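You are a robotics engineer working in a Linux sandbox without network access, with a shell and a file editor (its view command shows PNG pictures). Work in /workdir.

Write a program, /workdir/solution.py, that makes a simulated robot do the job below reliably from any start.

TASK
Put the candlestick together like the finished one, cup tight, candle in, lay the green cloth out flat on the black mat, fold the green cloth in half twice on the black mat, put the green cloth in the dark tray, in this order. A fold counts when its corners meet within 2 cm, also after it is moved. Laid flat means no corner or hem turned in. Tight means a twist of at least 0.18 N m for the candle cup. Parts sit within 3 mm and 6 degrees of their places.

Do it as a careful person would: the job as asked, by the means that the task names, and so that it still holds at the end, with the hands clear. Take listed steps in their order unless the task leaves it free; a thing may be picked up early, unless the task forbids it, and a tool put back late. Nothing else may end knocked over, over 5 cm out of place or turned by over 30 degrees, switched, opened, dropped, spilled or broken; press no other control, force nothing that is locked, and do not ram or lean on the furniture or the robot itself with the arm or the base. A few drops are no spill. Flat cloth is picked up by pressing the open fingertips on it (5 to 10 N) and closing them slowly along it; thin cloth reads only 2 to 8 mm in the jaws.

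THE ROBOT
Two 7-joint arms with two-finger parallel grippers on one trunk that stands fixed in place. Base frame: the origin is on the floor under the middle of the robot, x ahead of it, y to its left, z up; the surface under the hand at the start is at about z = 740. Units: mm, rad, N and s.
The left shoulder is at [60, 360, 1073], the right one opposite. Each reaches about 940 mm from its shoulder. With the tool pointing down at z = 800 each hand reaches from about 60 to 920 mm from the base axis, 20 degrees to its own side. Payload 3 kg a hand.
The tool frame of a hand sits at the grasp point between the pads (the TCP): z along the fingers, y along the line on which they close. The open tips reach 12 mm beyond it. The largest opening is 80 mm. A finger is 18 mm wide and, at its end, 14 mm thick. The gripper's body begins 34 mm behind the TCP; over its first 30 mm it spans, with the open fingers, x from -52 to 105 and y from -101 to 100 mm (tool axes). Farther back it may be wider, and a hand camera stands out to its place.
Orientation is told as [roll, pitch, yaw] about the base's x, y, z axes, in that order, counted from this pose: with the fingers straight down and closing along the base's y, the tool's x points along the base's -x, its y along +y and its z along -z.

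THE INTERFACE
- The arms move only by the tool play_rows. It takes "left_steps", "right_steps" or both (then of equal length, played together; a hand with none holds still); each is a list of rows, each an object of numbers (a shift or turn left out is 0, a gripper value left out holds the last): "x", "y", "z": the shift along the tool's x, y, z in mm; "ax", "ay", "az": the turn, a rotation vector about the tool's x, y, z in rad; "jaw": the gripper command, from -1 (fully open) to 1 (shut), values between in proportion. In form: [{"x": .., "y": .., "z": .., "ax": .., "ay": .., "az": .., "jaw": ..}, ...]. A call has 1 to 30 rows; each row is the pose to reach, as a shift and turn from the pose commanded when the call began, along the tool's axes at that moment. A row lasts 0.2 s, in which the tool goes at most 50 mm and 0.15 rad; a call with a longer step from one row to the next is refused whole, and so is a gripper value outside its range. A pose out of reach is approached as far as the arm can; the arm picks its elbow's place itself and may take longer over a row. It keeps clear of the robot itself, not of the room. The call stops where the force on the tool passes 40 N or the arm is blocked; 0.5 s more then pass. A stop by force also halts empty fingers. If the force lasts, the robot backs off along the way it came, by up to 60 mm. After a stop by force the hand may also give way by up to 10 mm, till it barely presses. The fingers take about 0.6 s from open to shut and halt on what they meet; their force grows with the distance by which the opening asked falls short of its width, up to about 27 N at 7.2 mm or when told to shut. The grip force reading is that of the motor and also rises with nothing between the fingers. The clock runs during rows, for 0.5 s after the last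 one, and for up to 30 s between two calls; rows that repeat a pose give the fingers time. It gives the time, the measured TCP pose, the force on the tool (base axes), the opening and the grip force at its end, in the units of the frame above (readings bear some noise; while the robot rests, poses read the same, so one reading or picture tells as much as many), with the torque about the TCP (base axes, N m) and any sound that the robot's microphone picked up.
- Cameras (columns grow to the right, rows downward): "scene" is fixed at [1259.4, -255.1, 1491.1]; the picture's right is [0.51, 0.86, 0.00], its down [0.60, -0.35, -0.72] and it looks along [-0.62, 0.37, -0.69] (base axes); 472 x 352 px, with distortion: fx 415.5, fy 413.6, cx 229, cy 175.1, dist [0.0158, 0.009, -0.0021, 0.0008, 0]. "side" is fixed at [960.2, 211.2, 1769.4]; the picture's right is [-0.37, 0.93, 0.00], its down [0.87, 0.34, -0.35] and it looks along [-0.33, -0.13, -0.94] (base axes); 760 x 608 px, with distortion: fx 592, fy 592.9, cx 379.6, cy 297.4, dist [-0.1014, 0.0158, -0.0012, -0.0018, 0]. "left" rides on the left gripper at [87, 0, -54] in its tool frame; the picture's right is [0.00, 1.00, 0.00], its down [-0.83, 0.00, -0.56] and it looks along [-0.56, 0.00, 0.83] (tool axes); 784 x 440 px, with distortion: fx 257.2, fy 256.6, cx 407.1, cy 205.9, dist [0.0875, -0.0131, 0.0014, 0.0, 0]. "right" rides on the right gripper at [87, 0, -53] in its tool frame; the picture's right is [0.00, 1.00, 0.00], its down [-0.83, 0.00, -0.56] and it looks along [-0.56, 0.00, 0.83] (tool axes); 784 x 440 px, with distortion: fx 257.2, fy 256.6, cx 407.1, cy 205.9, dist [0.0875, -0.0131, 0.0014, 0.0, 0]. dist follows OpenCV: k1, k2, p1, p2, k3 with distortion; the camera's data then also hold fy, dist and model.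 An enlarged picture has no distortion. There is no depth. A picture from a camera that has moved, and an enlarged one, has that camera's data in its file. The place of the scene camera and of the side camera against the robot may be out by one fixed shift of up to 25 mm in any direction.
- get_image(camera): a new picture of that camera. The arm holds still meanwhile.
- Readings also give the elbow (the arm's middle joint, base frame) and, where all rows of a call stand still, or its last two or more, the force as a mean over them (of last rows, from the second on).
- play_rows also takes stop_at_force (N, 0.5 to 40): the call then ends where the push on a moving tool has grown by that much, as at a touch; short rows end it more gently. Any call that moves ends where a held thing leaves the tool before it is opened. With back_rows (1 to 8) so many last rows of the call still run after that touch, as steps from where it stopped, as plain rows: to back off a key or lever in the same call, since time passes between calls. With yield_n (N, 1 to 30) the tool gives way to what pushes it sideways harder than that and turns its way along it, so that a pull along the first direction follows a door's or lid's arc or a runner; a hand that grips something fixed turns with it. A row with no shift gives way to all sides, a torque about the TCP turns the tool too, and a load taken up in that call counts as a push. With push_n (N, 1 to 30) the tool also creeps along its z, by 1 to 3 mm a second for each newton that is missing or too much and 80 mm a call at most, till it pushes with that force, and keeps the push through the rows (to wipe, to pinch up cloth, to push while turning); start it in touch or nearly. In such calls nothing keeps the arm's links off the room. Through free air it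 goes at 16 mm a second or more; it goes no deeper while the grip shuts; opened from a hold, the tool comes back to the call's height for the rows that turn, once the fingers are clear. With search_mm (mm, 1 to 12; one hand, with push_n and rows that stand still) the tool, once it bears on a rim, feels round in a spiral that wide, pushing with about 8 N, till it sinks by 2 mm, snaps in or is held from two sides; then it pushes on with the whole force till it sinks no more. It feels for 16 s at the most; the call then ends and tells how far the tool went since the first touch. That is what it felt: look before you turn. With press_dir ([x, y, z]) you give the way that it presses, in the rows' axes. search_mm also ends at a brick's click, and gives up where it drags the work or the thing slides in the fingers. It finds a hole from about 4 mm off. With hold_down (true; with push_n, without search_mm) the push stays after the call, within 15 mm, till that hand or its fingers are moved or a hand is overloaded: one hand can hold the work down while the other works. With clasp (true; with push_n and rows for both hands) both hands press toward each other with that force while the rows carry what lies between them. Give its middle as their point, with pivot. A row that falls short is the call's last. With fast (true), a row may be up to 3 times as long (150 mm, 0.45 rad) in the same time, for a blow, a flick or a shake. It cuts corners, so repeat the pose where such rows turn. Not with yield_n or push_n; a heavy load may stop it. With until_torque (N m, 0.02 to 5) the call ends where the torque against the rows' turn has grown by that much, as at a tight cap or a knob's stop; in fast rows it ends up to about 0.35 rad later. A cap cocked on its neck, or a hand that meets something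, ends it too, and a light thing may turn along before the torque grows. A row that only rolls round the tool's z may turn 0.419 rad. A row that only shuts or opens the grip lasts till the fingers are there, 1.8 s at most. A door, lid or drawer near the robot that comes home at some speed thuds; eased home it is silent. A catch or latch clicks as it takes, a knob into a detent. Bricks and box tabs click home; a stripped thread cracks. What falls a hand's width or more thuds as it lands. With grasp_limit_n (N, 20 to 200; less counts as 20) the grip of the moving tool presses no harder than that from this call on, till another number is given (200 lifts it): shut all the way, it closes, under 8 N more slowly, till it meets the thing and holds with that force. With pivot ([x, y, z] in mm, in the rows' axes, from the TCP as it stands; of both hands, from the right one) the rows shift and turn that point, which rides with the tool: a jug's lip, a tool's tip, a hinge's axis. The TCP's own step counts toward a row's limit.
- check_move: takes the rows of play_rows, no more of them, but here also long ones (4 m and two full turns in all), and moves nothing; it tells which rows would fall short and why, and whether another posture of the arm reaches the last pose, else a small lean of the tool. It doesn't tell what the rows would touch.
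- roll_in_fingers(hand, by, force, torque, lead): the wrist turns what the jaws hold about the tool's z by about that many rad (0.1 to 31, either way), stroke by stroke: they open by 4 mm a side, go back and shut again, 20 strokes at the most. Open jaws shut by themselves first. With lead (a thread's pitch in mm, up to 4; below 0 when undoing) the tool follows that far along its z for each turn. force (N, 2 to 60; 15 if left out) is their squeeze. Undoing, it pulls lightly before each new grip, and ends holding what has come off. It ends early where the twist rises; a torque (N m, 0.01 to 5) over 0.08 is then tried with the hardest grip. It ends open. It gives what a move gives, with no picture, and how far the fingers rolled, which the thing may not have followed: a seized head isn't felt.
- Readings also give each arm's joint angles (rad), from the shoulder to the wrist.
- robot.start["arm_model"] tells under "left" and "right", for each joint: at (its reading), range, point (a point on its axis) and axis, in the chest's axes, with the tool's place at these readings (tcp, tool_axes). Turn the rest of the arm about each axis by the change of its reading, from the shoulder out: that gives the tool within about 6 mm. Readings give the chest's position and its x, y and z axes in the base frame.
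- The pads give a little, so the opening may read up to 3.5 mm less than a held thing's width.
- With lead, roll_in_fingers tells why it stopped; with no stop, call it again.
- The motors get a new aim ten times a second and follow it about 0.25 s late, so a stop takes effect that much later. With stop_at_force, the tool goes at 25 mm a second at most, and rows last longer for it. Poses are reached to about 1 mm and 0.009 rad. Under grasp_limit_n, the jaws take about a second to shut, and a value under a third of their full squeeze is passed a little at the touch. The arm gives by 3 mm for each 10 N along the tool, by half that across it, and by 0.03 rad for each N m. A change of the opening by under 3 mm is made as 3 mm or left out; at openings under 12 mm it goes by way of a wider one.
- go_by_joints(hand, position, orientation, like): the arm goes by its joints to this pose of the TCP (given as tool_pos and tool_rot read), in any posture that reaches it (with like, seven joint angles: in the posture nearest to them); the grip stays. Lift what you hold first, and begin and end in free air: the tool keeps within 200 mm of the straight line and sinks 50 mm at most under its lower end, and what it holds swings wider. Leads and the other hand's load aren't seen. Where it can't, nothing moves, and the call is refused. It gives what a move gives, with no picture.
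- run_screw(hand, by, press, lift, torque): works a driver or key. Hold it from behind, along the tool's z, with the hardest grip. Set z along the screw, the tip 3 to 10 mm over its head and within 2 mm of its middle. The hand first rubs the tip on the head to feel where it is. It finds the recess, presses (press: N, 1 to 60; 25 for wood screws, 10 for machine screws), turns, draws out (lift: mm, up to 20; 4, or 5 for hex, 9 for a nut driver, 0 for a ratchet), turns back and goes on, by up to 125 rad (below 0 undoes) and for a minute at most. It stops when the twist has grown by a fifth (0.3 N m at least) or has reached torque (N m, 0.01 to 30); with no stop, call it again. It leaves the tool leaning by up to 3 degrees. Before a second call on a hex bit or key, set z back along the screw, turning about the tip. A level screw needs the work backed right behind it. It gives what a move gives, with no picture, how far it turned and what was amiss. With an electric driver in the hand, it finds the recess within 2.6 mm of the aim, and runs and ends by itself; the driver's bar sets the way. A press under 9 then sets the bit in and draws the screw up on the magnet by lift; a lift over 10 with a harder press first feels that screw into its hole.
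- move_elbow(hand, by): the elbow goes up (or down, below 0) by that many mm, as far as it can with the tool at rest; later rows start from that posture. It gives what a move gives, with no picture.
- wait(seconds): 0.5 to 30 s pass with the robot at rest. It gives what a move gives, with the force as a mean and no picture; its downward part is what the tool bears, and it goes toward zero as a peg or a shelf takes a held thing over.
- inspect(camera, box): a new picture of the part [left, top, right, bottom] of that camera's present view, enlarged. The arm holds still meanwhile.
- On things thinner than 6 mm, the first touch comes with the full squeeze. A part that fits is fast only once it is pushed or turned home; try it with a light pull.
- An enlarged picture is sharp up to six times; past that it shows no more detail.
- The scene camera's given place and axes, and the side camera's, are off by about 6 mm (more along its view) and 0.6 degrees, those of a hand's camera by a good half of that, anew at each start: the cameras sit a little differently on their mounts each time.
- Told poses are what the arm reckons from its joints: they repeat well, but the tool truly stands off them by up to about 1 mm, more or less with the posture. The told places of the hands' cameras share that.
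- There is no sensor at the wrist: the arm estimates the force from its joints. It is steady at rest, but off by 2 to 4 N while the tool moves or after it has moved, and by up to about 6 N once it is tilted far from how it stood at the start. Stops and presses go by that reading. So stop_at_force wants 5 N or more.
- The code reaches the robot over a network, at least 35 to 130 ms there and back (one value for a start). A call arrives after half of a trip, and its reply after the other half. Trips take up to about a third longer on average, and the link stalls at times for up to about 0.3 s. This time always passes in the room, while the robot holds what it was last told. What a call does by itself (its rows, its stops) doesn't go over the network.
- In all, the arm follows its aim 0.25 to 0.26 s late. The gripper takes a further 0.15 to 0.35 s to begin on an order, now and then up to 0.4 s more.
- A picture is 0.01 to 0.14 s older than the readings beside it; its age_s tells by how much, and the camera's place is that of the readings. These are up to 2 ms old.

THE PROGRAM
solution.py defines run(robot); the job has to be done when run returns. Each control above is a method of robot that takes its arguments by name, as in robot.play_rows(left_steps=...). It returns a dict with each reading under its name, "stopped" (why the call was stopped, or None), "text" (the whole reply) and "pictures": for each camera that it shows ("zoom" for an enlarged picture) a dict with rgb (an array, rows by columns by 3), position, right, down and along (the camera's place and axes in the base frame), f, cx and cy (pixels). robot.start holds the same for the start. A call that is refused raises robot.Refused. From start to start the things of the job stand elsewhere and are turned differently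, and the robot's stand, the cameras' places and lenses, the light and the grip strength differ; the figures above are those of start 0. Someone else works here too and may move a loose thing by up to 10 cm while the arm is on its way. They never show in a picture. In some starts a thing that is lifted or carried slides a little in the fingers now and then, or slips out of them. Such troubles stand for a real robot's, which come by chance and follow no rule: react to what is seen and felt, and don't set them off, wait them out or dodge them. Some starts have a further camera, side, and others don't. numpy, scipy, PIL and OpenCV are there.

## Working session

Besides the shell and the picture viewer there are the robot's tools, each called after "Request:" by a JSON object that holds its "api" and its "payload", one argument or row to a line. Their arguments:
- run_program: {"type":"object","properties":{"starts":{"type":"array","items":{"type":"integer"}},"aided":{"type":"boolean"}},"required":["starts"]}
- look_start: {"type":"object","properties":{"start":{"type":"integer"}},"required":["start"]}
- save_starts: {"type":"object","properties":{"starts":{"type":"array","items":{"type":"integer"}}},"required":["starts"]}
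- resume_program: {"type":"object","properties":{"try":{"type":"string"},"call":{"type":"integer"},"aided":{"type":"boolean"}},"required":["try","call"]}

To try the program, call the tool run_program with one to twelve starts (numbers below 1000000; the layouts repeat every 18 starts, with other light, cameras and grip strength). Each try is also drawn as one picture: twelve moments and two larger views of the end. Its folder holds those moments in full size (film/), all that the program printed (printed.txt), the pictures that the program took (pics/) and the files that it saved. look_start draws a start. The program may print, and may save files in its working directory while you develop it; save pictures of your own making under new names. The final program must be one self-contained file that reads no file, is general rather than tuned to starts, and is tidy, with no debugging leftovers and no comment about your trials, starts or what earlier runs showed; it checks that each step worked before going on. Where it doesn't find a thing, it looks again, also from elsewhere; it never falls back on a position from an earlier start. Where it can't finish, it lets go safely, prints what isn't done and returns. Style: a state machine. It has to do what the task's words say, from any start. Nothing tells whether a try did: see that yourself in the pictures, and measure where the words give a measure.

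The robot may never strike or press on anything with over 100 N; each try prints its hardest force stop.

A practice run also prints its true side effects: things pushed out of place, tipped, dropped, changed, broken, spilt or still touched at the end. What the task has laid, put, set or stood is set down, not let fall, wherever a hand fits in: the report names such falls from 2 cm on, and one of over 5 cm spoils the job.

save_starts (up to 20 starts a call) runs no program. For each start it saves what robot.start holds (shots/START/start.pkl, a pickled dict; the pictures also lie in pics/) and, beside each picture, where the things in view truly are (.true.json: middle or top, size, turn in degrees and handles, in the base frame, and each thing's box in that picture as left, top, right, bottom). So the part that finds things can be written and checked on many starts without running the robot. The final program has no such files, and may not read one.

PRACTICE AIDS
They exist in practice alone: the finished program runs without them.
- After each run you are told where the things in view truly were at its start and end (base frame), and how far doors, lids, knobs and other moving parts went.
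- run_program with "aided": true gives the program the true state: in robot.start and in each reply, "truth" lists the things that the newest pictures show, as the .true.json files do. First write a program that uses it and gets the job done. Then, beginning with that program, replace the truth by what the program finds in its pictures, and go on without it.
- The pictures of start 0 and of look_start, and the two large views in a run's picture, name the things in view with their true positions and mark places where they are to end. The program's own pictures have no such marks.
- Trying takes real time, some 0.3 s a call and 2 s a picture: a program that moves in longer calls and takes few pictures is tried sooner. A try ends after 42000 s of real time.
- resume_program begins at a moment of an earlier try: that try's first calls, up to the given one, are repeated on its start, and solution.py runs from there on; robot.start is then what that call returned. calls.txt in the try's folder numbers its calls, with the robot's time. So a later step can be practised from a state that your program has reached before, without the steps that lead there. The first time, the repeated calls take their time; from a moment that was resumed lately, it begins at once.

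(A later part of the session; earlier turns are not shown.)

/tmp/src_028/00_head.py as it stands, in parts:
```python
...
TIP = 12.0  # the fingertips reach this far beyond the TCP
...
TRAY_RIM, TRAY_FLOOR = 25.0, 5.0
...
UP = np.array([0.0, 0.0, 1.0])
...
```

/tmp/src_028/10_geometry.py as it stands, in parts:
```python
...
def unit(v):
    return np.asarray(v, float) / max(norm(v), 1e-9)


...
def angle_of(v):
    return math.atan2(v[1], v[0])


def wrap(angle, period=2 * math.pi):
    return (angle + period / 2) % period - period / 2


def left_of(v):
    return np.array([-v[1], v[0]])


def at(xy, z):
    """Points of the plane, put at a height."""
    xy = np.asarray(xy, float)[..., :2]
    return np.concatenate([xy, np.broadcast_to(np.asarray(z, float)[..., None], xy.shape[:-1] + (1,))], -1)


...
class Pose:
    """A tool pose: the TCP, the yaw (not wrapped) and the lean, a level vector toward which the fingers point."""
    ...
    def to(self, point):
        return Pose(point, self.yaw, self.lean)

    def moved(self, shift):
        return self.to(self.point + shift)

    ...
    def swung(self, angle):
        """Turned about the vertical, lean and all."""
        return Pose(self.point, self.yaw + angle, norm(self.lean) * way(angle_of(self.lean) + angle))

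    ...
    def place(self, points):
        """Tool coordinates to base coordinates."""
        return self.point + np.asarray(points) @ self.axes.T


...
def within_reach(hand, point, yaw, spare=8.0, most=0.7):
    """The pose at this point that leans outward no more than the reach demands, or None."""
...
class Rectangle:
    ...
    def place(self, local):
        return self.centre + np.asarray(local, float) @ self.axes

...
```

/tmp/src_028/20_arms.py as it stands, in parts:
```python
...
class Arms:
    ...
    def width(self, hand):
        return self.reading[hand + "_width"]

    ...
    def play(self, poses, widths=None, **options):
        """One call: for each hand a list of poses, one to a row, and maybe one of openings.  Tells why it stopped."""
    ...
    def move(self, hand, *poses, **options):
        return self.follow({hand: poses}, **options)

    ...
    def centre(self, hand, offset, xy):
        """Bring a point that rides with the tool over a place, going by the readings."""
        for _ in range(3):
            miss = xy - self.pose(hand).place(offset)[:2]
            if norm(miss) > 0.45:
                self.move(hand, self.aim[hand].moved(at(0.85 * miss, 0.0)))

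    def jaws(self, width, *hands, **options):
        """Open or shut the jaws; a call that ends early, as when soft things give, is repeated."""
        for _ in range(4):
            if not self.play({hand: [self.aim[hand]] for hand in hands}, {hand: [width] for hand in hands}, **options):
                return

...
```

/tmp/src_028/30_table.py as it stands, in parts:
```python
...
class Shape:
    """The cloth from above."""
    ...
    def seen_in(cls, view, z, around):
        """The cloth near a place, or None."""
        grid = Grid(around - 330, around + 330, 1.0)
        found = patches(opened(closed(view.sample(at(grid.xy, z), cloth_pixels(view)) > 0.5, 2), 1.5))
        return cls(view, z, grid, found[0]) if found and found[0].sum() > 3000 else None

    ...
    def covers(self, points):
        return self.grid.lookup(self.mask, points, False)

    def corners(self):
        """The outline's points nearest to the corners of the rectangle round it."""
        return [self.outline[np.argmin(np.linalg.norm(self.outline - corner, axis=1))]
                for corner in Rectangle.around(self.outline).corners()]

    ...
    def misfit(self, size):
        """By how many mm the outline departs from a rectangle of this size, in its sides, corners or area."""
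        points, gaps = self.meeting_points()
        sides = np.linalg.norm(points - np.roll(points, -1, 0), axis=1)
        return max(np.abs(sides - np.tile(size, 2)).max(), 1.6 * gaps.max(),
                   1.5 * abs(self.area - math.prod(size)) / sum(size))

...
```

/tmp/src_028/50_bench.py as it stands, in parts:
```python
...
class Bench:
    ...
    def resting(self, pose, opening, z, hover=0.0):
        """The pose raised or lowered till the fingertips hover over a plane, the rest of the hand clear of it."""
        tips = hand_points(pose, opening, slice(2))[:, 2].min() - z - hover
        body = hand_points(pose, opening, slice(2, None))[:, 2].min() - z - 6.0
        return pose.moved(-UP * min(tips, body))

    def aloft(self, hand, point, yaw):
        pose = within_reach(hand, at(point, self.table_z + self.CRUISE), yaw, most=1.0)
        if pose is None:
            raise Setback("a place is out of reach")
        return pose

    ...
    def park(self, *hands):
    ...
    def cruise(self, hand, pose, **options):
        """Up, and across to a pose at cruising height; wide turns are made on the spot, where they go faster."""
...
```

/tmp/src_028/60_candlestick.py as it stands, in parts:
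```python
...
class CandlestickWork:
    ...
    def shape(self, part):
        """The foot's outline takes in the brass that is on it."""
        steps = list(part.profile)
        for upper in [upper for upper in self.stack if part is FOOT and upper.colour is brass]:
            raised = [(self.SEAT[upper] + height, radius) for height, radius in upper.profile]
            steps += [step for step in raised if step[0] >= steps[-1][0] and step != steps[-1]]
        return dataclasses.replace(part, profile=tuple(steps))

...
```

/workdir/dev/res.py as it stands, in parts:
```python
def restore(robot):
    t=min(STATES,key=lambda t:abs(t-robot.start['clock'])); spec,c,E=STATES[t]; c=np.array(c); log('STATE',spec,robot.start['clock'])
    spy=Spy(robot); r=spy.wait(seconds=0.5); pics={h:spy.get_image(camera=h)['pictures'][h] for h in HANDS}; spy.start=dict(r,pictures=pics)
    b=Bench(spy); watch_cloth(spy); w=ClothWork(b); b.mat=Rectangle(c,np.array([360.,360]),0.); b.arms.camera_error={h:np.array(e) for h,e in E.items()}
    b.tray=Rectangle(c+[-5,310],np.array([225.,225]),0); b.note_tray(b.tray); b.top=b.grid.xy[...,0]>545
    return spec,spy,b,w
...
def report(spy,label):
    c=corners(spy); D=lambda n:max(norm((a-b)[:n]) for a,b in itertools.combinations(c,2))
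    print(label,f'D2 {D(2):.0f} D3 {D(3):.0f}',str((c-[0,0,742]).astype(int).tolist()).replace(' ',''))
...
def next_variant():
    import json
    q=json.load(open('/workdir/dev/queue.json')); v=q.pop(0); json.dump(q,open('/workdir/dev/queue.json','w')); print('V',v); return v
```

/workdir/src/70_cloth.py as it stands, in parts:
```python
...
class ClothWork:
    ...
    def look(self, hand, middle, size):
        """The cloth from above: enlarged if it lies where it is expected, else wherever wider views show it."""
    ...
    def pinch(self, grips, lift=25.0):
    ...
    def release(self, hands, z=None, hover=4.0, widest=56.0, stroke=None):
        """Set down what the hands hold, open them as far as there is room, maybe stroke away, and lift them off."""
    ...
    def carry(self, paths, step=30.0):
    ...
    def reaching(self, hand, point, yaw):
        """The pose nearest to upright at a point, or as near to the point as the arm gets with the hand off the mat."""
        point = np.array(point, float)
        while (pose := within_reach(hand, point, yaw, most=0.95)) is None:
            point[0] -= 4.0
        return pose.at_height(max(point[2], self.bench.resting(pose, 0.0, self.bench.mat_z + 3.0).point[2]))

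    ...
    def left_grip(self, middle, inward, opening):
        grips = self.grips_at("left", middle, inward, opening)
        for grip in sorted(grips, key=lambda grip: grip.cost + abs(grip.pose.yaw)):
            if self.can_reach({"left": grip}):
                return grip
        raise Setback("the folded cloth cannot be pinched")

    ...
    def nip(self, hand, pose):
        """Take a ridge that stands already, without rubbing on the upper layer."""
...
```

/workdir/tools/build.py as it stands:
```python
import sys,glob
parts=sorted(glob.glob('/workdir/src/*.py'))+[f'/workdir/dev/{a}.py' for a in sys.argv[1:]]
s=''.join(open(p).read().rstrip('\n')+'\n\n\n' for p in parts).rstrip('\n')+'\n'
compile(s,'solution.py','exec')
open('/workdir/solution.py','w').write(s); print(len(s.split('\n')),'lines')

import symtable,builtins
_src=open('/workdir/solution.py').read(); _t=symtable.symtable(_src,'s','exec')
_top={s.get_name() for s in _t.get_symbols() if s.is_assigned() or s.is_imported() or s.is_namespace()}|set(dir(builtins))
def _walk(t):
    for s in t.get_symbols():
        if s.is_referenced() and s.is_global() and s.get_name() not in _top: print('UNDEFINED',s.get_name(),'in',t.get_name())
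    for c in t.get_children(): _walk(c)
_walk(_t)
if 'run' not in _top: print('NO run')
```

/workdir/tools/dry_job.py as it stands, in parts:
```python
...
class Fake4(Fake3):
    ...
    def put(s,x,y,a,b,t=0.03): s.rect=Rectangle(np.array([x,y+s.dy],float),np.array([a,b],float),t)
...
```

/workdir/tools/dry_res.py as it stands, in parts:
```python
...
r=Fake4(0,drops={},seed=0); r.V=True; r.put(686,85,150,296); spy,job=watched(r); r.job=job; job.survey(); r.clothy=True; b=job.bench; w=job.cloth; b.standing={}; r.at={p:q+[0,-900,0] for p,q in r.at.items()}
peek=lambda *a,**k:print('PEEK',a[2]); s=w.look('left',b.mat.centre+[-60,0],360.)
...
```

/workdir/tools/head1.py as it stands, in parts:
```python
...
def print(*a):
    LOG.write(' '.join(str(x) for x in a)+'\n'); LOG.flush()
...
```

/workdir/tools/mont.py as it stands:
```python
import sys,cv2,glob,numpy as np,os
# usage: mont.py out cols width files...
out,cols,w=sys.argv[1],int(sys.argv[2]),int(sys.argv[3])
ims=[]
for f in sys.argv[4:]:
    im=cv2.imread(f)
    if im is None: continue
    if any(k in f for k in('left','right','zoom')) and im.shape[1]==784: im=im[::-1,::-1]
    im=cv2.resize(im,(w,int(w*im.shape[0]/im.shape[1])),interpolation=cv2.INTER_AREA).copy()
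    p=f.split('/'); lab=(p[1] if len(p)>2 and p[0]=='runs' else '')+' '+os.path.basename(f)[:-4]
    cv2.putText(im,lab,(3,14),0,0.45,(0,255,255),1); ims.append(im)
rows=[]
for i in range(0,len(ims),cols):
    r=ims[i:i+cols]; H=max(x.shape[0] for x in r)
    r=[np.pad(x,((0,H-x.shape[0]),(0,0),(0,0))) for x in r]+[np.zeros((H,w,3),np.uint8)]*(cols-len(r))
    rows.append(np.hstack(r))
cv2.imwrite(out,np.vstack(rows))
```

View /workdir/view/a.png

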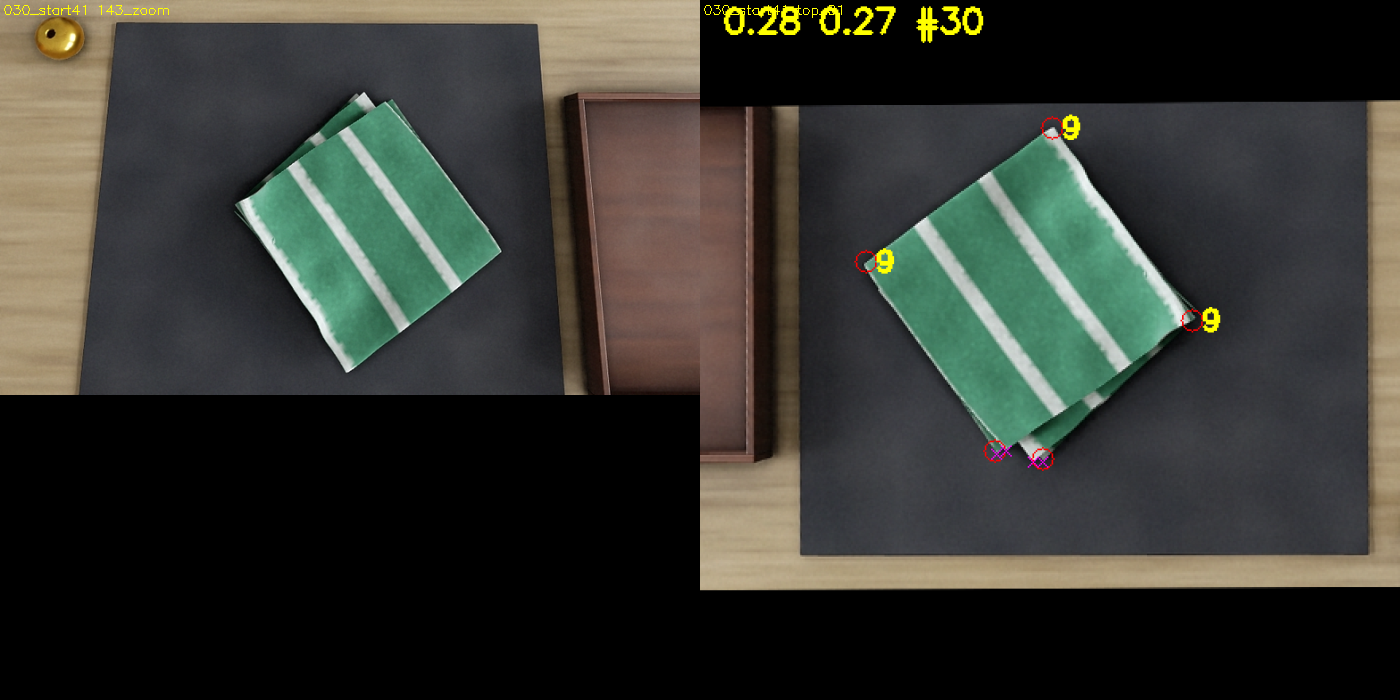

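```bash
cd /workdir; grep -n "CLOTH_SIDE =" src/*.py; cat runs/030_start41/pics/143_zoom.json; python -c "
import cv2
a=cv2.imread('runs/030_start41/pics/143_zoom.png'); print(a.shape)
b=a[80:430,240:590]; cv2.imwrite('view/a.png',cv2.resize(b,None,fx=3,fy=3,interpolation=cv2.INTER_CUBIC))"; cat dev/res.py; grep -n "flat\b" runs/029_start41/printed.txt | head
```

```text
{"position": [696.3, 111.5, 1138.4], "right": [0.0006, -1.0, -0.0025], "down": [-0.9813, -0.0011, 0.1922], "along": [-0.1922, 0.0024, -0.9813], "f": 539.6, "cx": 389.3, "cy": 365.5, "age_s": 0.116}(443, 784, 3)
def restore(robot):
    t=min(STATES,key=lambda t:abs(t-robot.start['clock'])); spec,c,E=STATES[t]; c=np.array(c); log('STATE',spec,robot.start['clock'])
    spy=Spy(robot); r=spy.wait(seconds=0.5); pics={h:spy.get_image(camera=h)['pictures'][h] for h in HANDS}; spy.start=dict(r,pictures=pics)
    b=Bench(spy); watch_cloth(spy); w=ClothWork(b); b.mat=Rectangle(c,np.array([360.,360]),0.); b.arms.camera_error={h:np.array(e) for h,e in E.items()}
    b.tray=Rectangle(c+[-5,310],np.array([225.,225]),0); b.note_tray(b.tray); b.top=b.grid.xy[...,0]>545
    return spec,spy,b,w
def corners(spy): return np.array(spy.truth['green cloth']['own_corners'])
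def report(spy,label):
    c=corners(spy); D=lambda n:max(norm((a-b)[:n]) for a,b in itertools.combinations(c,2))
    print(label,f'D2 {D(2):.0f} D3 {D(3):.0f}',str((c-[0,0,742]).astype(int).tolist()).replace(' ',''))
_n=[0]
def snap(b,hand,point,size,name=''):
    v=b.arms.zoom(hand,np.array(point,float)+size/2*box_corners((-1,1),(-1,1),(-1,1))); _n[0]+=1
    im=np.ascontiguousarray(v.rgb[:,:,::-1]); 
    if v.axes[2,1]>0: im=np.ascontiguousarray(im[::-1,::-1])
    cv2.putText(im,name,(4,22),0,0.8,(0,255,255),2); cv2.imwrite(f'snap_{_n[0]:02d}.png',im)
def side_pose(cam,target,hand='right'):
    """tool pose with the camera at cam, looking about level at target (camera on the side away from the target, fingers leaning toward it)"""
    d=np.array(target,float)-cam; a=angle_of(d); pitch=math.atan2(-d[2],norm(d[:2])); lean=max(0.,math.pi/2-pitch-0.594-0.25)
    lo=heading(hand,cam)+YAW_RANGE[hand][0]; p=Pose(np.zeros(3),lo+(a-lo)%(2*math.pi),lean*way(a)); return p.to(np.array(cam,float)-p.place([87.,0,-54]))
def peek(spy,b,label,point,size=260.,cams=('scene',)):
    for cam in cams:
        if cam not in spy.r.start.get('pictures',{}) and cam not in _cams: 
            try: _cams[cam]=spy.get_image(camera=cam)['pictures'][cam]
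            except spy.Refused: continue
        lens=View(_cams.get(cam) or spy.r.start['pictures'][cam],cam); px=lens.project(np.array(point,float)+size/2*box_corners((-1,1),(-1,1),(-.7,.7)))
        lo,hi=px.min(0),px.max(0); sz=lens.size*np.clip(np.max((hi-lo)/lens.size),1/6,.95); c=np.clip((lo+hi-sz)/2,0,lens.size-sz)
        im=np.ascontiguousarray(spy.inspect(camera=cam,box=[int(v) for v in np.r_[c,c+sz]])['pictures']['zoom']['rgb'][:,:,::-1])
        _n[0]+=1; cv2.putText(im,label,(4,22),0,0.8,(0,255,255),2); cv2.imwrite(f'snap_{_n[0]:02d}.png',im)
    report(spy,label+f" w{b.arms.width('left'):.1f},{b.arms.width('right'):.1f}")
_cams={}
def pair(b,centre,z,angle,span,leans):
    """hands span apart; angle = direction from the right hand to the left; cameras outward, leaning apart"""
    d=way(angle)
    return {'left':Pose(at(centre+d*span/2,z),angle-math.pi,-leans[0]*d),'right':Pose(at(centre-d*span/2,z),angle,leans[1]*d)}
def squeeze(b,h,pose,opening,press,lift=12.,**opt):
    a=b.arms; a.move(h,pose.moved(UP*6),step=10.); sh=[0]*4+[.25,.5,1]
    a.play({h:[a.aim[h]]*7},{h:[(1-x)*opening for x in sh]},push_n=press,grasp_limit_n=200.,**opt); a.jaws(0.,h); a.move(h,pose.moved(UP*lift),step=6.)
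def peeking(spy,b,w,names=('carry','close_on')):
    for n in names:
        def g(*a,f=getattr(w,n),n=n,**k):
            r=f(*a,**k); peek(spy,b,n,b.arms.aim['left'].point-[0,40,20],260.); return r
        setattr(w,n,g)
def next_variant():
    import json
    q=json.load(open('/workdir/dev/queue.json')); v=q.pop(0); json.dump(q,open('/workdir/dev/queue.json','w')); print('V',v); return v
```

View /workdir/view/a.png

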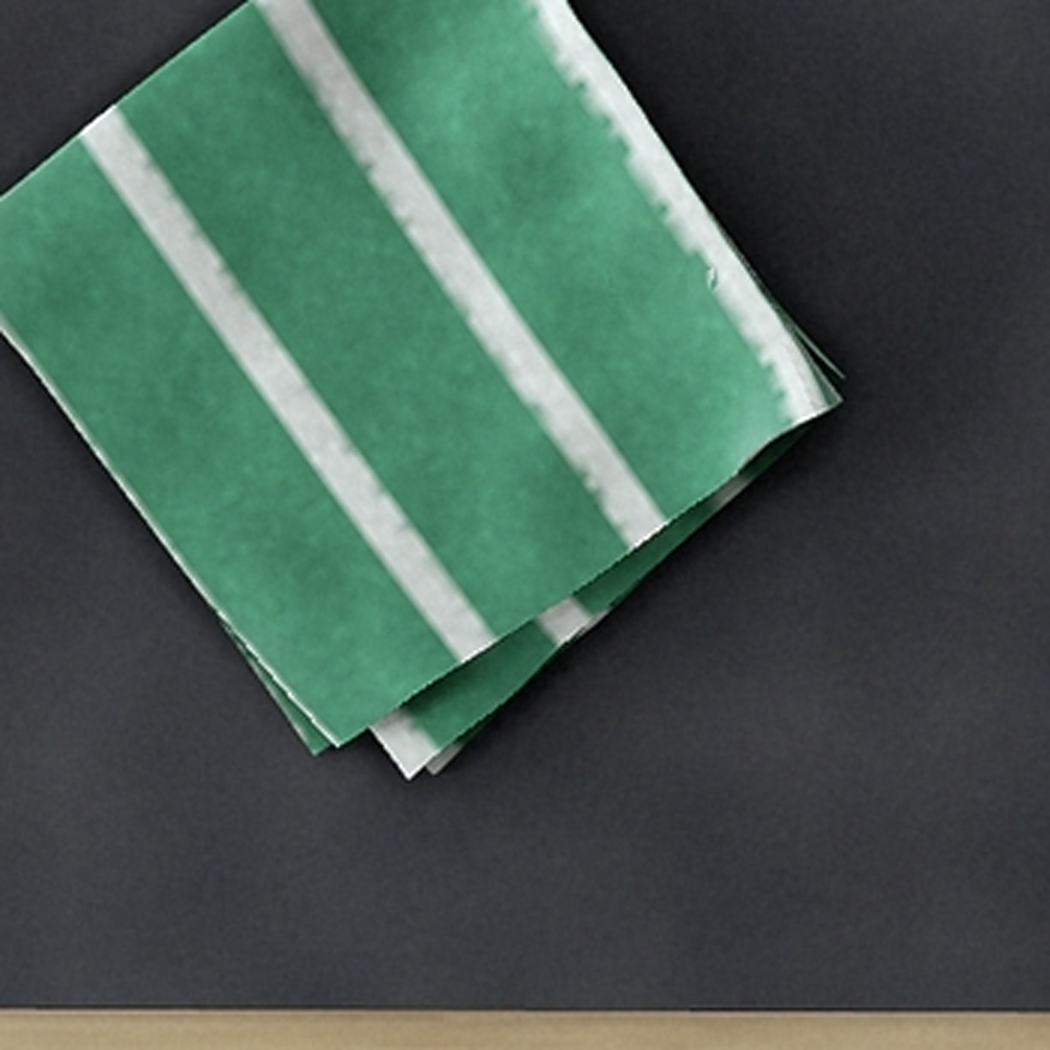

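```bash
cd /workdir; grep -n "CLOTH_SIDE" src/00_head.py src/30_table.py | head -3; cut -c1-220 runs/029_start41/log.txt | head -40; ls runs/030_start41/pics | head -150 | tr '\n' ' ' | tail -c 900
```

```text
src/00_head.py:33:CLOTH_SIDE, STRIPE_PITCH, STRIPE_WIDTH = 292.0, 48.7, 9.5
src/30_table.py:259:            straight = [k for k in range(40, min(len(run) // 2, 330), 4) if norm(run[k]) < CLOTH_SIDE
V {"opening": 46.0, "inset": 26.0}
  #1 play_rows {} t=1.7 rt=4 |l n2 [481.8, 230.2, 1060.0] [-0.002, 0.0, -0.002] F[0.2, -0.3, 0.7] T[0.08, 0.1, -0.07] w80.0 g0.0 |r n2 [635.4, -292.1, 1060.6] [0.0, 0.0, 0.0] F[0.2, 0.1, -0.4] T[-0.09, 0.07, 0.22] w80.0 
  #2 play_rows {} t=4.0 rt=9 |l n5 [530.1, 401.2, 1060.0] [-0.002, 0.0, -0.002] F[-0.6, 0.4, -1.3] T[-0.15, 0.16, -0.11] w80.0 g0.0 |r n5 [530.5, -297.4, 1059.6] [0.0, 0.0, 0.0] F[0.7, 1.2, 0.2] T[0.09, 0.15, 0.11] w80.0
  #3 play_rows {} t=7.1 rt=17 |l n9 [569.1, 330.6, 1059.1] [0.044, 0.093, -2.683] F[-0.4, -0.8, 1.3] T[0.05, 0.07, -0.15] w80.0 g0.1
  #4 play_rows {} t=9.6 rt=22 |l n6 [687.2, 113.2, 1056.1] [-0.003, 0.4, -3.138] F[-0.1, -0.7, 0.7] T[0.06, 0.21, -0.08] w80.0 g0.0
  #5 get_image {'camera': 'left'} t=9.6 rt=24
  #6 play_rows {} t=12.4 rt=29 |l n10 [700.4, 323.4, 1060.3] [0.002, 0.0, -1.569] F[-1.0, -1.2, -0.4] T[0.13, 0.24, -0.15] w80.0 g0.2
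  #7 get_image {'camera': 'left'} t=12.4 rt=32
  #8 play_rows {} t=14.8 rt=37 |l n5 [531.2, 401.0, 1060.3] [0.0, -0.001, -1.569] F[0.0, 0.6, -0.4] T[-0.13, 0.2, -0.14] w80.0 g0.0
  #9 play_rows {} t=16.8 rt=41 |r n7 [630.5, -37.3, 1059.9] [-0.004, 0.002, 0.0] F[-0.1, 0.1, 1.5] T[0.05, -0.01, 0.06] w80.0 g0.2
  #10 get_image {'camera': 'right'} t=16.8 rt=42
  #11 play_rows {} t=18.8 rt=47 |r n7 [741.1, -78.1, 1060.6] [0.005, 0.0, 1.58] F[1.5, -0.2, -1.3] T[0.12, 0.12, 0.07] w80.0 g0.1
  #12 get_image {'camera': 'right'} t=18.8 rt=49
  #13 play_rows {} t=21.4 rt=56 |r n10 [687.3, 72.2, 1056.6] [0.002, 0.403, 3.138] F[0.4, -0.4, -3.1] T[0.08, -0.05, 0.1] w80.0 g0.1
  #14 get_image {'camera': 'right'} t=21.4 rt=57
mat Rectangle(centre=array([761.3,  90.5]), size=array([360.8, 360.2]), yaw=np.float64(0.003854893013180854)) {'left': array([-1.1, -1.7, -1.6, -0.7,  8.3, -4.4]), 'right': array([-2.8,  2.3,  4.4,  9.5, -3. , -2.1])}
  #15 play_rows {} t=24.7 rt=64 |r n10 [693.1, -49.0, 1058.2] [-0.093, -0.184, 0.478] F[-0.4, -0.3, -0.4] T[0.01, 0.02, 0.08] w80.0 g0.0
  #16 play_rows {} t=25.9 rt=67 |r n3 [700.1, -169.9, 1059.5] [0.007, -0.003, 0.3] F[0.7, 0.8, -0.5] T[-0.03, 0.15, 0.01] w80.0 g0.1
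  #17 get_image {'camera': 'right'} t=25.9 rt=68
  #18 play_rows {} t=27.6 rt=71 |r n3 [791.7, -160.9, 1059.7] [-0.004, 0.002, 0.3] F[-1.5, 0.6, 0.0] T[-0.17, -0.12, 0.06] w29.9 g0.1
  #19 play_rows {} t=29.3 rt=74 |r n5 [792.7, -160.8, 865.3] [-0.002, 0.0, 0.3] F[0.5, 0.5, 0.7] T[0.03, 0.09, 0.08] w29.9 g0.0
  #20 play_rows {} t=30.4 rt=77 |r n1 [792.2, -161.2, 865.6] [-0.002, 0.0, 0.3] F[0.7, -0.4, 0.5] T[0.0, -0.03, 0.0] w5.8 g31.0
  #21 play_rows {} t=34.8 rt=93 |r n19 [611.7, -344.2, 872.2] [-0.002, -0.001, 0.3] F[-0.2, 0.3, -4.1] T[0.07, -0.04, 0.1] w5.8 g31.4
  #22 play_rows {} t=35.9 rt=96 |r n3 [612.3, -344.4, 865.5] [-0.002, 0.0, 0.3] F[-2.0, -1.0, -3.8] T[0.02, -0.11, 0.16] w5.8 g31.2
  #23 play_rows {} t=37.1 rt=101 |r n1 [612.3, -344.4, 865.6] [-0.002, 0.0, 0.3] F[-0.9, 0.4, -0.3] T[-0.04, -0.02, 0.11] w39.8 g0.0
  #24 play_rows {} t=38.7 rt=105 |r n5 [611.3, -344.8, 1060.1] [-0.002, 0.0, 0.3] F[-1.8, 0.8, 0.2] T[0.03, -0.17, 0.06] w39.8 g0.0
STATE judge_open_cloth t 38.7 rt 105
> look right 430.0
  #25 play_rows {} t=41.9 rt=113 |r n13 [667.4, -27.9, 1057.9] [-0.077, 0.277, 2.869] F[0.8, -0.6, -1.7] T[-0.01, 0.0, -0.02] w79.8 g0.0
  #26 play_rows {} t=43.4 rt=117 |r n3 [687.3, 90.6, 1057.4] [-0.002, 0.398, 3.14] F[0.3, -0.7, -0.1] T[0.04, 0.07, 0.11] w79.8 g0.1
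  #27 inspect {'camera': 'right', 'box': [159, 0, 660, 281]} t=43.4 rt=118
 area 0.2 truth [[753.0, 122.0, 743.0], [726.0, 14.0, 744.0], [723.0, 123.0, 762.0], [767.0, 234.0, 743.0]] 0.2
RECT 1 27 [759.4 111.3] [ 91.2 243. ] -0.1 0.773 top 807.0
MEAS {"label": "", "n": 27, "shot": 1, "t": 43.4, "folds": 0, "sides": [40.6, 259.6, 78.2, 278.5], "gaps": [19.0, 13.3, 11.9, 16.7], "area": 17123, "pts": [[724.7, -24.7], [763.0, -11.4], [810.8, 243.8], [733.2, 253.7]],
STATE spread t 43.4 rt 119
  #28 check_move {} t=43.4 rt=123 >> every row is in reach
> pinch
  #29 play_rows {} t=47.3 rt=130 |r n10 [529.9, -300.0, 1059.5] [-0.003, 0.002, -3.142] F[1.0, -0.6, 0.0] T[0.09, 0.19, 0.04] w79.8 g0.0
  #30 play_rows {} t=50.1 rt=139 |l n7 [746.3, 189.1, 1060.6] [-0.002, -0.003, -1.71] F[-0.3, 0.6, -0.7] T[0.03, 0.18, -0.11] w43.9 g0.0
  #31 play_rows {} t=53.0 rt=153 |l n8 [746.1, 189.9, 768.3] [-0.002, -0.003, -1.719] F[-0.2, -0.2, -0.2] T[0.05, 0.15, -0.04] w43.9 g0.0
109_zoom.json 109_zoom.png 111_left.json 111_left.png 112_right.json 112_right.png 113_left.json 113_left.png 124_scene.json 124_scene.png 125_zoom.json 125_zoom.png 127_zoom.json 127_zoom.png 129_zoom.json 129_zoom.png 132_zoom.json 132_zoom.png 134_zoom.json 134_zoom.png 136_zoom.json 136_zoom.png 143_zoom.json 143_zoom.png 
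```

```bash
cd /workdir; python tools/mont.py view/a.png 2 760 runs/030_start41/pics/113_left.png runs/030_start41/snap_02.png runs/030_start41/snap_03.png runs/030_start41/snap_04.png; grep -h "truth" runs/029_start41/log.txt | cut -c1-200 | head
```

```text
 area 0.2 truth [[753.0, 122.0, 743.0], [726.0, 14.0, 744.0], [723.0, 123.0, 762.0], [767.0, 234.0, 743.0]] 0.2
trail area 0.39 truth [[670.0, 19.0, 769.0], [743.0, 36.0, 752.0], [912.0, 211.0, 748.0], [778.0, 253.0, 757.0]] 0.37
away area 1.01 truth [[908.0, -51.0, 743.0], [624.0, -72.0, 743.0], [597.0, 223.0, 743.0], [889.0, 238.0, 752.0]] 0.99
fold_first area 0.52 truth [[616.0, -61.0, 743.0], [618.0, -58.0, 745.0], [614.0, 239.0, 744.0], [617.0, 236.0, 743.0]] 0.52
setback area 0.42 truth [[666.0, -48.0, 743.0], [662.0, -36.0, 744.0], [658.0, 221.0, 745.0], [671.0, 233.0, 743.0]] 0.42
unfold area 0.32 truth [[694.0, 100.0, 744.0], [688.0, 32.0, 743.0], [773.0, 276.0, 743.0], [822.0, 266.0, 743.0]] 0.31
toward area 0.47 truth [[605.0, -17.0, 756.0], [592.0, -67.0, 743.0], [581.0, 209.0, 743.0], [631.0, 201.0, 743.0]] 0.46
away area 0.51 truth [[757.0, -58.0, 756.0], [772.0, -47.0, 746.0], [746.0, 206.0, 755.0], [760.0, 227.0, 743.0]] 0.49
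away area 0.33 truth [[881.0, -63.0, 773.0], [881.0, -67.0, 767.0], [765.0, 195.0, 749.0], [772.0, 193.0, 743.0]] 0.32
toward area 0.35 truth [[725.0, -74.0, 760.0], [729.0, -76.0, 763.0], [528.0, 125.0, 742.0], [631.0, 145.0, 753.0]] 0.34
```

View /workdir/view/a.png

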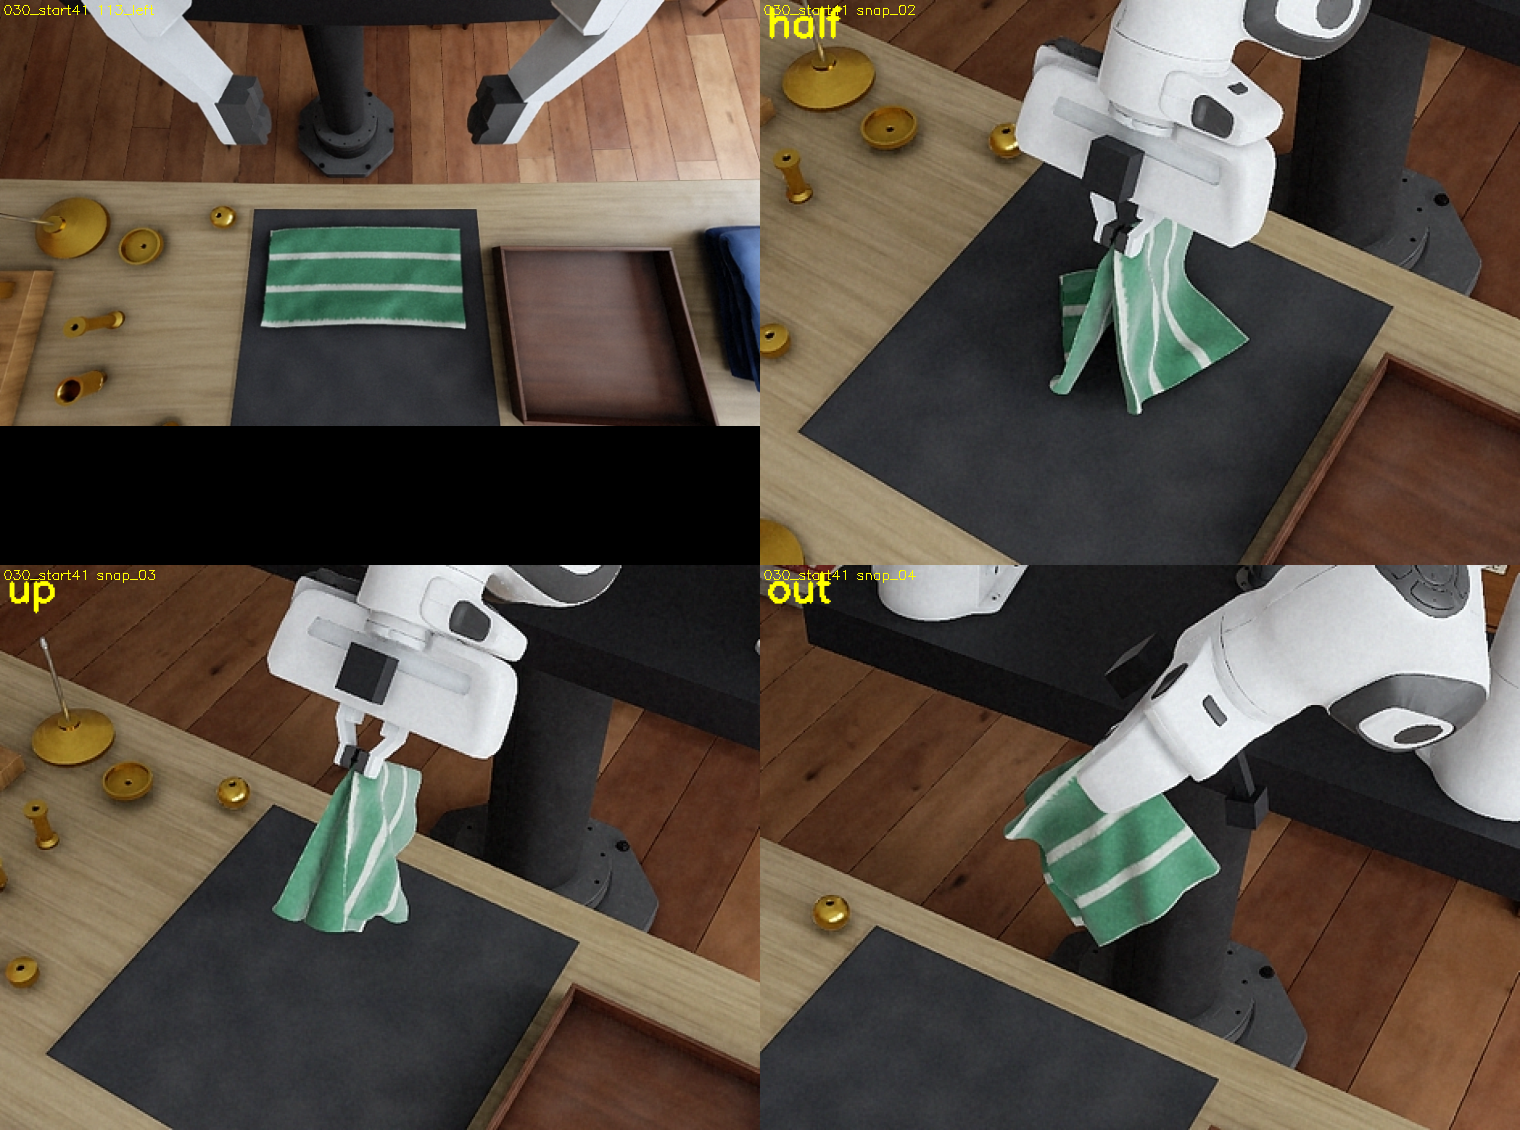

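```bash
cd /workdir; ls runs/030_start41/film; python - <<'E'
import cv2,glob
f=sorted(glob.glob('runs/030_start41/film/*'))
a=cv2.imread('runs/030_start41/film.png'); print(a.shape)
h=a.shape[0]
cv2.imwrite('view/a.png',a[int(h*0.5):])
E
```

```text
00_0s.png
01_19s.png
02_30s.png
03_47s.png
04_67s.png
05_78s.png
06_102s.png
07_115s.png
08_143s.png
09_173s.png
10_182s.png
11_208s.png
(1000, 1280, 3)
```

View /workdir/view/a.png

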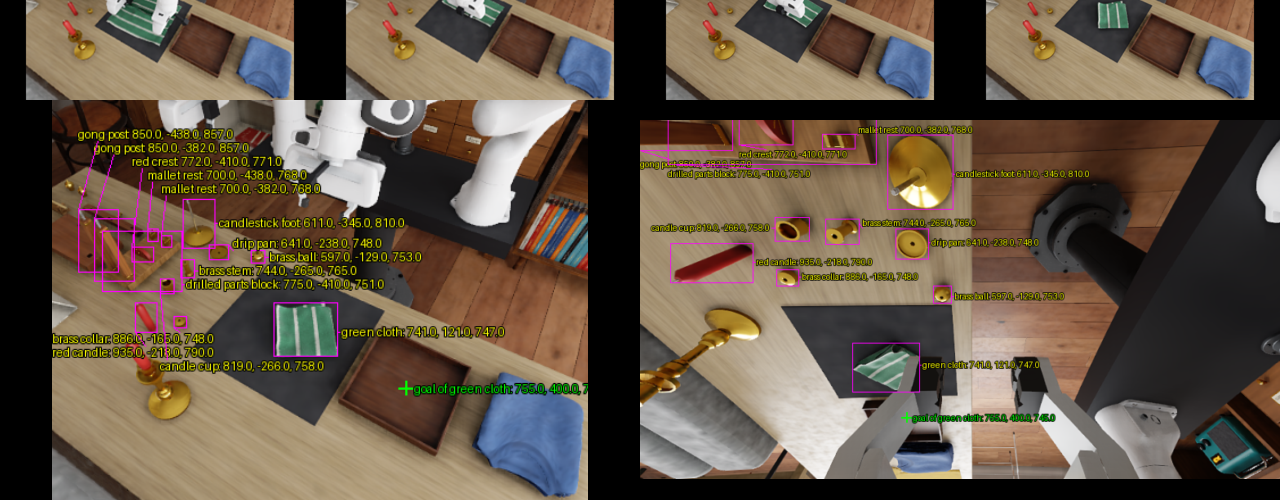

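```bash
cd /workdir; cat > dev/r30.py <<'E'
def apex_fold(spy,b,w,s,insets,lean,opening=46.,slant=0.):
    a=b.arms; z=b.mat_z; c=np.array(s.corners()); middle=c.mean(0); away=unit(c[[1,2]].sum(0)-c[[0,3]].sum(0))
    edge=next(d for d in range(120) if not s.covers(middle+d*away)); place=lambda d:middle+(edge-d)*away; apex=place(insets[0])
    g=w.left_grip(apex,left_of(away),opening); w.pinch({'left':g},12. if len(insets)==1 else 10.); y=g.pose.yaw; ws=[a.width('left')]
    for d in insets[1:]:
        a.jaws(54.,'left'); apex=place(d); w.nip('left',b.resting(Pose(at(apex,0.),y),0.,z,4.)); ws.append(a.width('left')); w.carry({'left':[a.aim['left'].moved(UP*6)]},6.)
    print('widths',ws)
    def P(label,size=300.,dz=60): peek(spy,b,label,a.aim['left'].point-[30,0,dz],size)
    w.carry({'left':[Pose(at(apex-5*away,z+70),y,.25*lean*away),Pose(at(apex-25*away,z+140),y,.7*lean*away),Pose(at(apex-70*away,z+240),y,lean*away)]},20.)
    out=w.before_table; line=b.mat.centre[1]+35; end=b.mat.centre[0]+20-.6*insets[-1]
    pose=lambda x,h,l=lean:Pose((x,line+slant*(x-end),z+h),-math.pi/2,(0,-l))
    here=a.aim['left']; w.carry({'left':[here.swung(-k*.39).to(here.point+(pose(out,240).point-here.point)*k/4) for k in(1,2,3)]+[pose(out,240)]},30.); P('out',330,100)
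    w.carry({'left':[pose(out,95),pose(out+110,75,min(lean,1.)),pose(end-50,55,min(lean,.85))]},20.); P('in',330,20)
    w.carry({'left':[pose(end,36,min(lean,.6))]},20.)
    w.release(['left'],hover=15.,widest=32.)
def pat(b,points,yaw):
    a=b.arms
    for k,p in enumerate(points):
        pose=b.resting(within_reach('left',at(p,b.mat_z+TIP),yaw),0.,b.mat_z,8.)
        if k==0: b.cruise('left',b.aloft('left',pose.point,yaw),width=0.)
        a.move('left',pose.moved(UP*35)); a.move('left',pose,step=12.); a.play({'left':[a.aim['left']]*4},push_n=7.); a.move('left',pose.moved(UP*35),step=25.)
def diamond(s):
    o=s.outline; return [o[np.argmax(o@d)] for d in([1,0],[0,-1],[-1,0],[0,1])]
def apex_stow(spy,b,w,s,lean=0.):
    a=b.arms; z=b.mat_z; tray=b.tray; apex,right,free,left=diamond(s); inward=unit(free-apex)
    def P(label,size=300.,dz=60): peek(spy,b,label,a.aim['left'].point-[30,0,dz],size)
    g=w.left_grip(apex+20*inward,inward,50.); w.pinch({'left':g},20.); P('stow pinch',dz=10); y=g.pose.yaw
    d=unit([1.,1.]); yaw=y+wrap(angle_of(-d)-angle_of(inward)); pose=lambda along,h:w.reaching('left',at(tray.centre+along*d,z+h),yaw)
    w.carry({'left':[w.reaching('left',at(apex+20*inward,z+70),y),w.reaching('left',at(apex+110*inward,z+230),y)]},25.); P('stow up',330,100)
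    w.carry({'left':[pose(-230,230),pose(-200,190)]},25.)
    w.carry({'left':[pose(-110,130),pose(0,75),pose(85,40)]},20.); P('stow in',330,10)
    w.release(['left'],z=b.table_z+TRAY_FLOOR,hover=18.,widest=24.)
def run(robot):
    v=next_variant(); spec,spy,b,w=restore(robot); a=b.arms; b.park('right')
    s=Shape.seen_in(a.look('left'),746.,b.mat.centre); report(spy,'strip')
    try:
        apex_fold(spy,b,w,s,*v['fold'])
        s=w.look('left',b.mat.centre+[-50,30],300.); report(spy,f'packet m{s.misfit((152,152)):.0f}')
        if v.get('pat'):
            apex,right,free,left=diamond(s); n=unit(left-apex)
            pat(b,[apex+(right-apex)*f+20*n for f in(.35,.6,.85)],0.)
            s=w.look('left',b.mat.centre+[-50,30],300.); report(spy,f'patted m{s.misfit((152,152)):.0f}')
        if v.get('stow'):
            apex_stow(spy,b,w,s); s=w.look('left',b.tray.centre,280.); report(spy,f'tray m{s.misfit((152,152)):.0f}')
    except Exception: print(_tb.format_exc()[-300:])
E
cat tools/dry_res.py; grep -n "outline" src/30_table.py | head -5
echo '[{"fold":[[15],0.75],"pat":1,"stow":1},{"fold":[[10,35],0.5],"pat":1},{"fold":[[7],1.1],"pat":1}]' > dev/queue.json; cp dev/queue.json /tmp/q.json
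python tools/build.py lib dbg states res r30; cd /tmp/w; timeout 200 python /workdir/tools/dry_res.py r30 2>&1 | tail -12 | cut -c1-200; cp /tmp/q.json /workdir/dev/queue.json
```

```text
exec(open('/workdir/tools/dry_job.py').read().split('for k in map')[0])
for d in 'states res'.split()+sys.argv[1:]: exec(open(f'/workdir/dev/{d}.py').read())
r=Fake4(0,drops={},seed=0); r.V=True; r.put(686,85,150,296); spy,job=watched(r); r.job=job; job.survey(); r.clothy=True; b=job.bench; w=job.cloth; b.standing={}; r.at={p:q+[0,-900,0] for p,q in r.at.items()}
peek=lambda *a,**k:print('PEEK',a[2]); s=w.look('left',b.mat.centre+[-60,0],360.)
apex_fold(spy,b,w,s); r.put(710,110,152,152,.75); s=w.look('left',b.mat.centre+[-50,20],300.); apex_stow(spy,b,w,s)
174:    """A point of the cloth's outline that is worth a pinch."""
177:    sides: np.ndarray  # the ways in which the outline leaves it
195:        self.outline = self.grid.outline(self.mask)
210:        """The outline's points nearest to the corners of the rectangle round it."""
211:        return [self.outline[np.argmin(np.linalg.norm(self.outline - corner, axis=1))]
2612 lines
   reach! right [805.   50.2 752. ] -1.1 [ 0. -0.] -52
   reach! right [794.5  44.4 782.8] -1.1 [ 0. -0.] -36
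   reach! right [784.   38.6 813.6] -1.1 [ 0. -0.] -21
   reach! right [773.5  32.9 844.4] -1.1 [ 0. -0.] -8
   r [ 530. -300. 1058.] 1.57 [-0. -0.] w 80 low 304 room 30
   l [ 554.  322. 1059.] -2.7 [0.1 0. ] w 80 low 301 room 30
   l [ 626.   90. 1054.] -3.14 [0.4 0. ] w 80 low 297 room 30
Traceback (most recent call last):
  File "/workdir/tools/dry_res.py", line 5, in <module>
    apex_fold(spy,b,w,s); r.put(710,110,152,152,.75); s=w.look('left',b.mat.centre+[-50,20],300.); apex_stow(spy,b,w,s)
    ~~~~~~~~~^^^^^^^^^^^
TypeError: apex_fold() missing 2 required positional arguments: 'insets' and 'lean'
```

```bash
cd /workdir; python - <<'E'
s=open('tools/dry_res.py').read().split('apex_fold(')[0]
s+='''print('=====');apex_fold(spy,b,w,s,[10,35],1.1); r.put(710,125,152,152,.75); s=w.look('left',b.mat.centre+[-50,20],300.)
apex,right,free,left=diamond(s); n=unit(left-apex); pat(b,[apex+(right-apex)*f+20*n for f in(.35,.6,.85)],0.)
apex_stow(spy,b,w,s)
'''
open('tools/dry_res.py','w').write(s)
E
cd /tmp/w; timeout 200 python /workdir/tools/dry_res.py r30 2>&1 | sed -n '/=====/,$p' | cut -c1-150
```

```text
=====
   l [ 626.   90. 1054.] -0.27 [0.4 0. ] w 46 low 294 room 30
   l [ 753.   87. 1058.] 0.03 [0. 0.] w 46 low 304 room 30
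   l [753.  87. 766.] 0.03 [0. 0.] w 46 low 12 room 30
   l [753.  87. 757.] 0.03 [0. 0.] w 46 low 3 room 30
   l [753.  87. 757.] 0.03 [0. 0.] w 2 low 3 room 30
   l [753.  87. 757.] 0.03 [0. 0.] w 2 low 3 room 30
   l [753.  87. 767.] 0.03 [0. 0.] w 2 low 13 room 30
   l [753.  87. 767.] 0.03 [0. 0.] w 54 low 13 room 30
   l [728.  86. 766.] 0.03 [-0.  0.] w 54 low 12 room 30
   l [728.  86. 756.] 0.03 [-0.  0.] w 54 low 2 room 30
   l [728.  86. 756.] 0.03 [-0.  0.] w 2 low 2 room 30
   l [728.  86. 756.] 0.03 [-0.  0.] w 2 low 2 room 30
   l [728.  86. 762.] 0.03 [-0.  0.] w 2 low 8 room 30
widths [2.5, 2.5]
   l [658.  84. 980.] 0.03 [1.1 0. ] w 2 low 164 room 30
   l [517. 121. 980.] -1.38 [ 0.2 -1.1] w 2 low 167 room 30
   l [501. 125. 980.] -1.57 [-0.  -1.1] w 2 low 164 room 30
PEEK out
   l [709. 125. 795.] -1.57 [-0.  -0.9] w 2 low 3 room 25
PEEK in
   l [759. 125. 776.] -1.57 [-0.  -0.6] w 2 low 11 room 25
   l [759. 125. 771.] -1.57 [-0.  -0.6] w 2 low 6 room 25
   l [759. 125. 771.] -1.57 [-0.  -0.6] w 32 low 6 room 25
   l [759. 125. 826.] -1.57 [-0.  -0.6] w 32 low 61 room 30
   l [ 759.  125. 1058.] -1.57 [-0.  -0.6] w 32 low 293 room 30
   l [ 636.  110. 1054.] -3.14 [ 0.4 -0. ] w 80 low 297 room 30
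   l [ 636.  110. 1054.] -0.3 [ 0.4 -0. ] w 2 low 296 room 30
   l [ 764.  100. 1058.] 0.0 [-0. -0.] w 2 low 304 room 30
   l [764. 100. 795.] 0.0 [-0. -0.] w 2 low 41 room 30
   l [764. 100. 760.] 0.0 [-0. -0.] w 2 low 6 room 30
   l [764. 100. 760.] 0.0 [-0. -0.] w 2 low 6 room 30
   l [764. 100. 795.] 0.0 [-0. -0.] w 2 low 41 room 30
   l [736.  74. 795.] 0.0 [-0. -0.] w 2 low 41 room 30
   l [736.  74. 760.] 0.0 [0. 0.] w 2 low 6 room 30
   l [736.  74. 760.] 0.0 [0. 0.] w 2 low 6 room 30
   l [736.  74. 795.] 0.0 [0. 0.] w 2 low 41 room 30
   l [708.  49. 795.] 0.0 [0. 0.] w 2 low 41 room 30
   l [708.  49. 760.] 0.0 [0. 0.] w 2 low 6 room 30
   l [708.  49. 760.] 0.0 [0. 0.] w 2 low 6 room 30
   l [708.  49. 795.] 0.0 [0. 0.] w 2 low 41 room 30
   l [ 708.   49. 1058.] 0.0 [0. 0.] w 2 low 304 room 30
   l [ 796.  122. 1058.] -1.61 [ 0. -0.] w 50 low 303 room 30
   l [796. 122. 766.] -1.61 [ 0. -0.] w 50 low 12 room 30
   l [796. 122. 757.] -1.61 [ 0. -0.] w 50 low 3 room 30
   l [796. 122. 757.] -1.61 [ 0. -0.] w 2 low 3 room 30
   l [796. 122. 757.] -1.61 [ 0. -0.] w 2 low 3 room 30
   l [796. 122. 777.] -1.61 [ 0. -0.] w 2 low 23 room 30
PEEK stow pinch
   l [706. 125. 970.] -1.61 [ 0. -0.] w 2 low 216 room 30
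PEEK stow up
   l [615. 255. 930.] -0.79 [0. 0.] w 2 low 176 room 30
   l [816. 456. 780.] -0.79 [0. 0.] w 2 low 26 room 25
PEEK stow in
   l [816. 456. 773.] -0.79 [0. 0.] w 2 low 19 room 25
   l [816. 456. 773.] -0.79 [0. 0.] w 24 low 19 room 15
   l [816. 456. 828.] -0.79 [0. 0.] w 24 low 74 room 30
   l [ 816.  456. 1058.] -0.79 [0. 0.] w 24 low 304 room 30
```

```bash
cd /workdir; sed -i 's/pose(out+110,75,min(lean,1.)),pose(end-50,55,min(lean,.85))/pose(out+110,78,min(lean,.95)),pose(end-50,56,min(lean,.8))/' dev/r30.py; python tools/build.py lib dbg states res r30; cat dev/queue.json
```

```text
2612 lines
[{"fold":[[15],0.75],"pat":1,"stow":1},{"fold":[[10,35],0.5],"pat":1},{"fold":[[7],1.1],"pat":1}]
```

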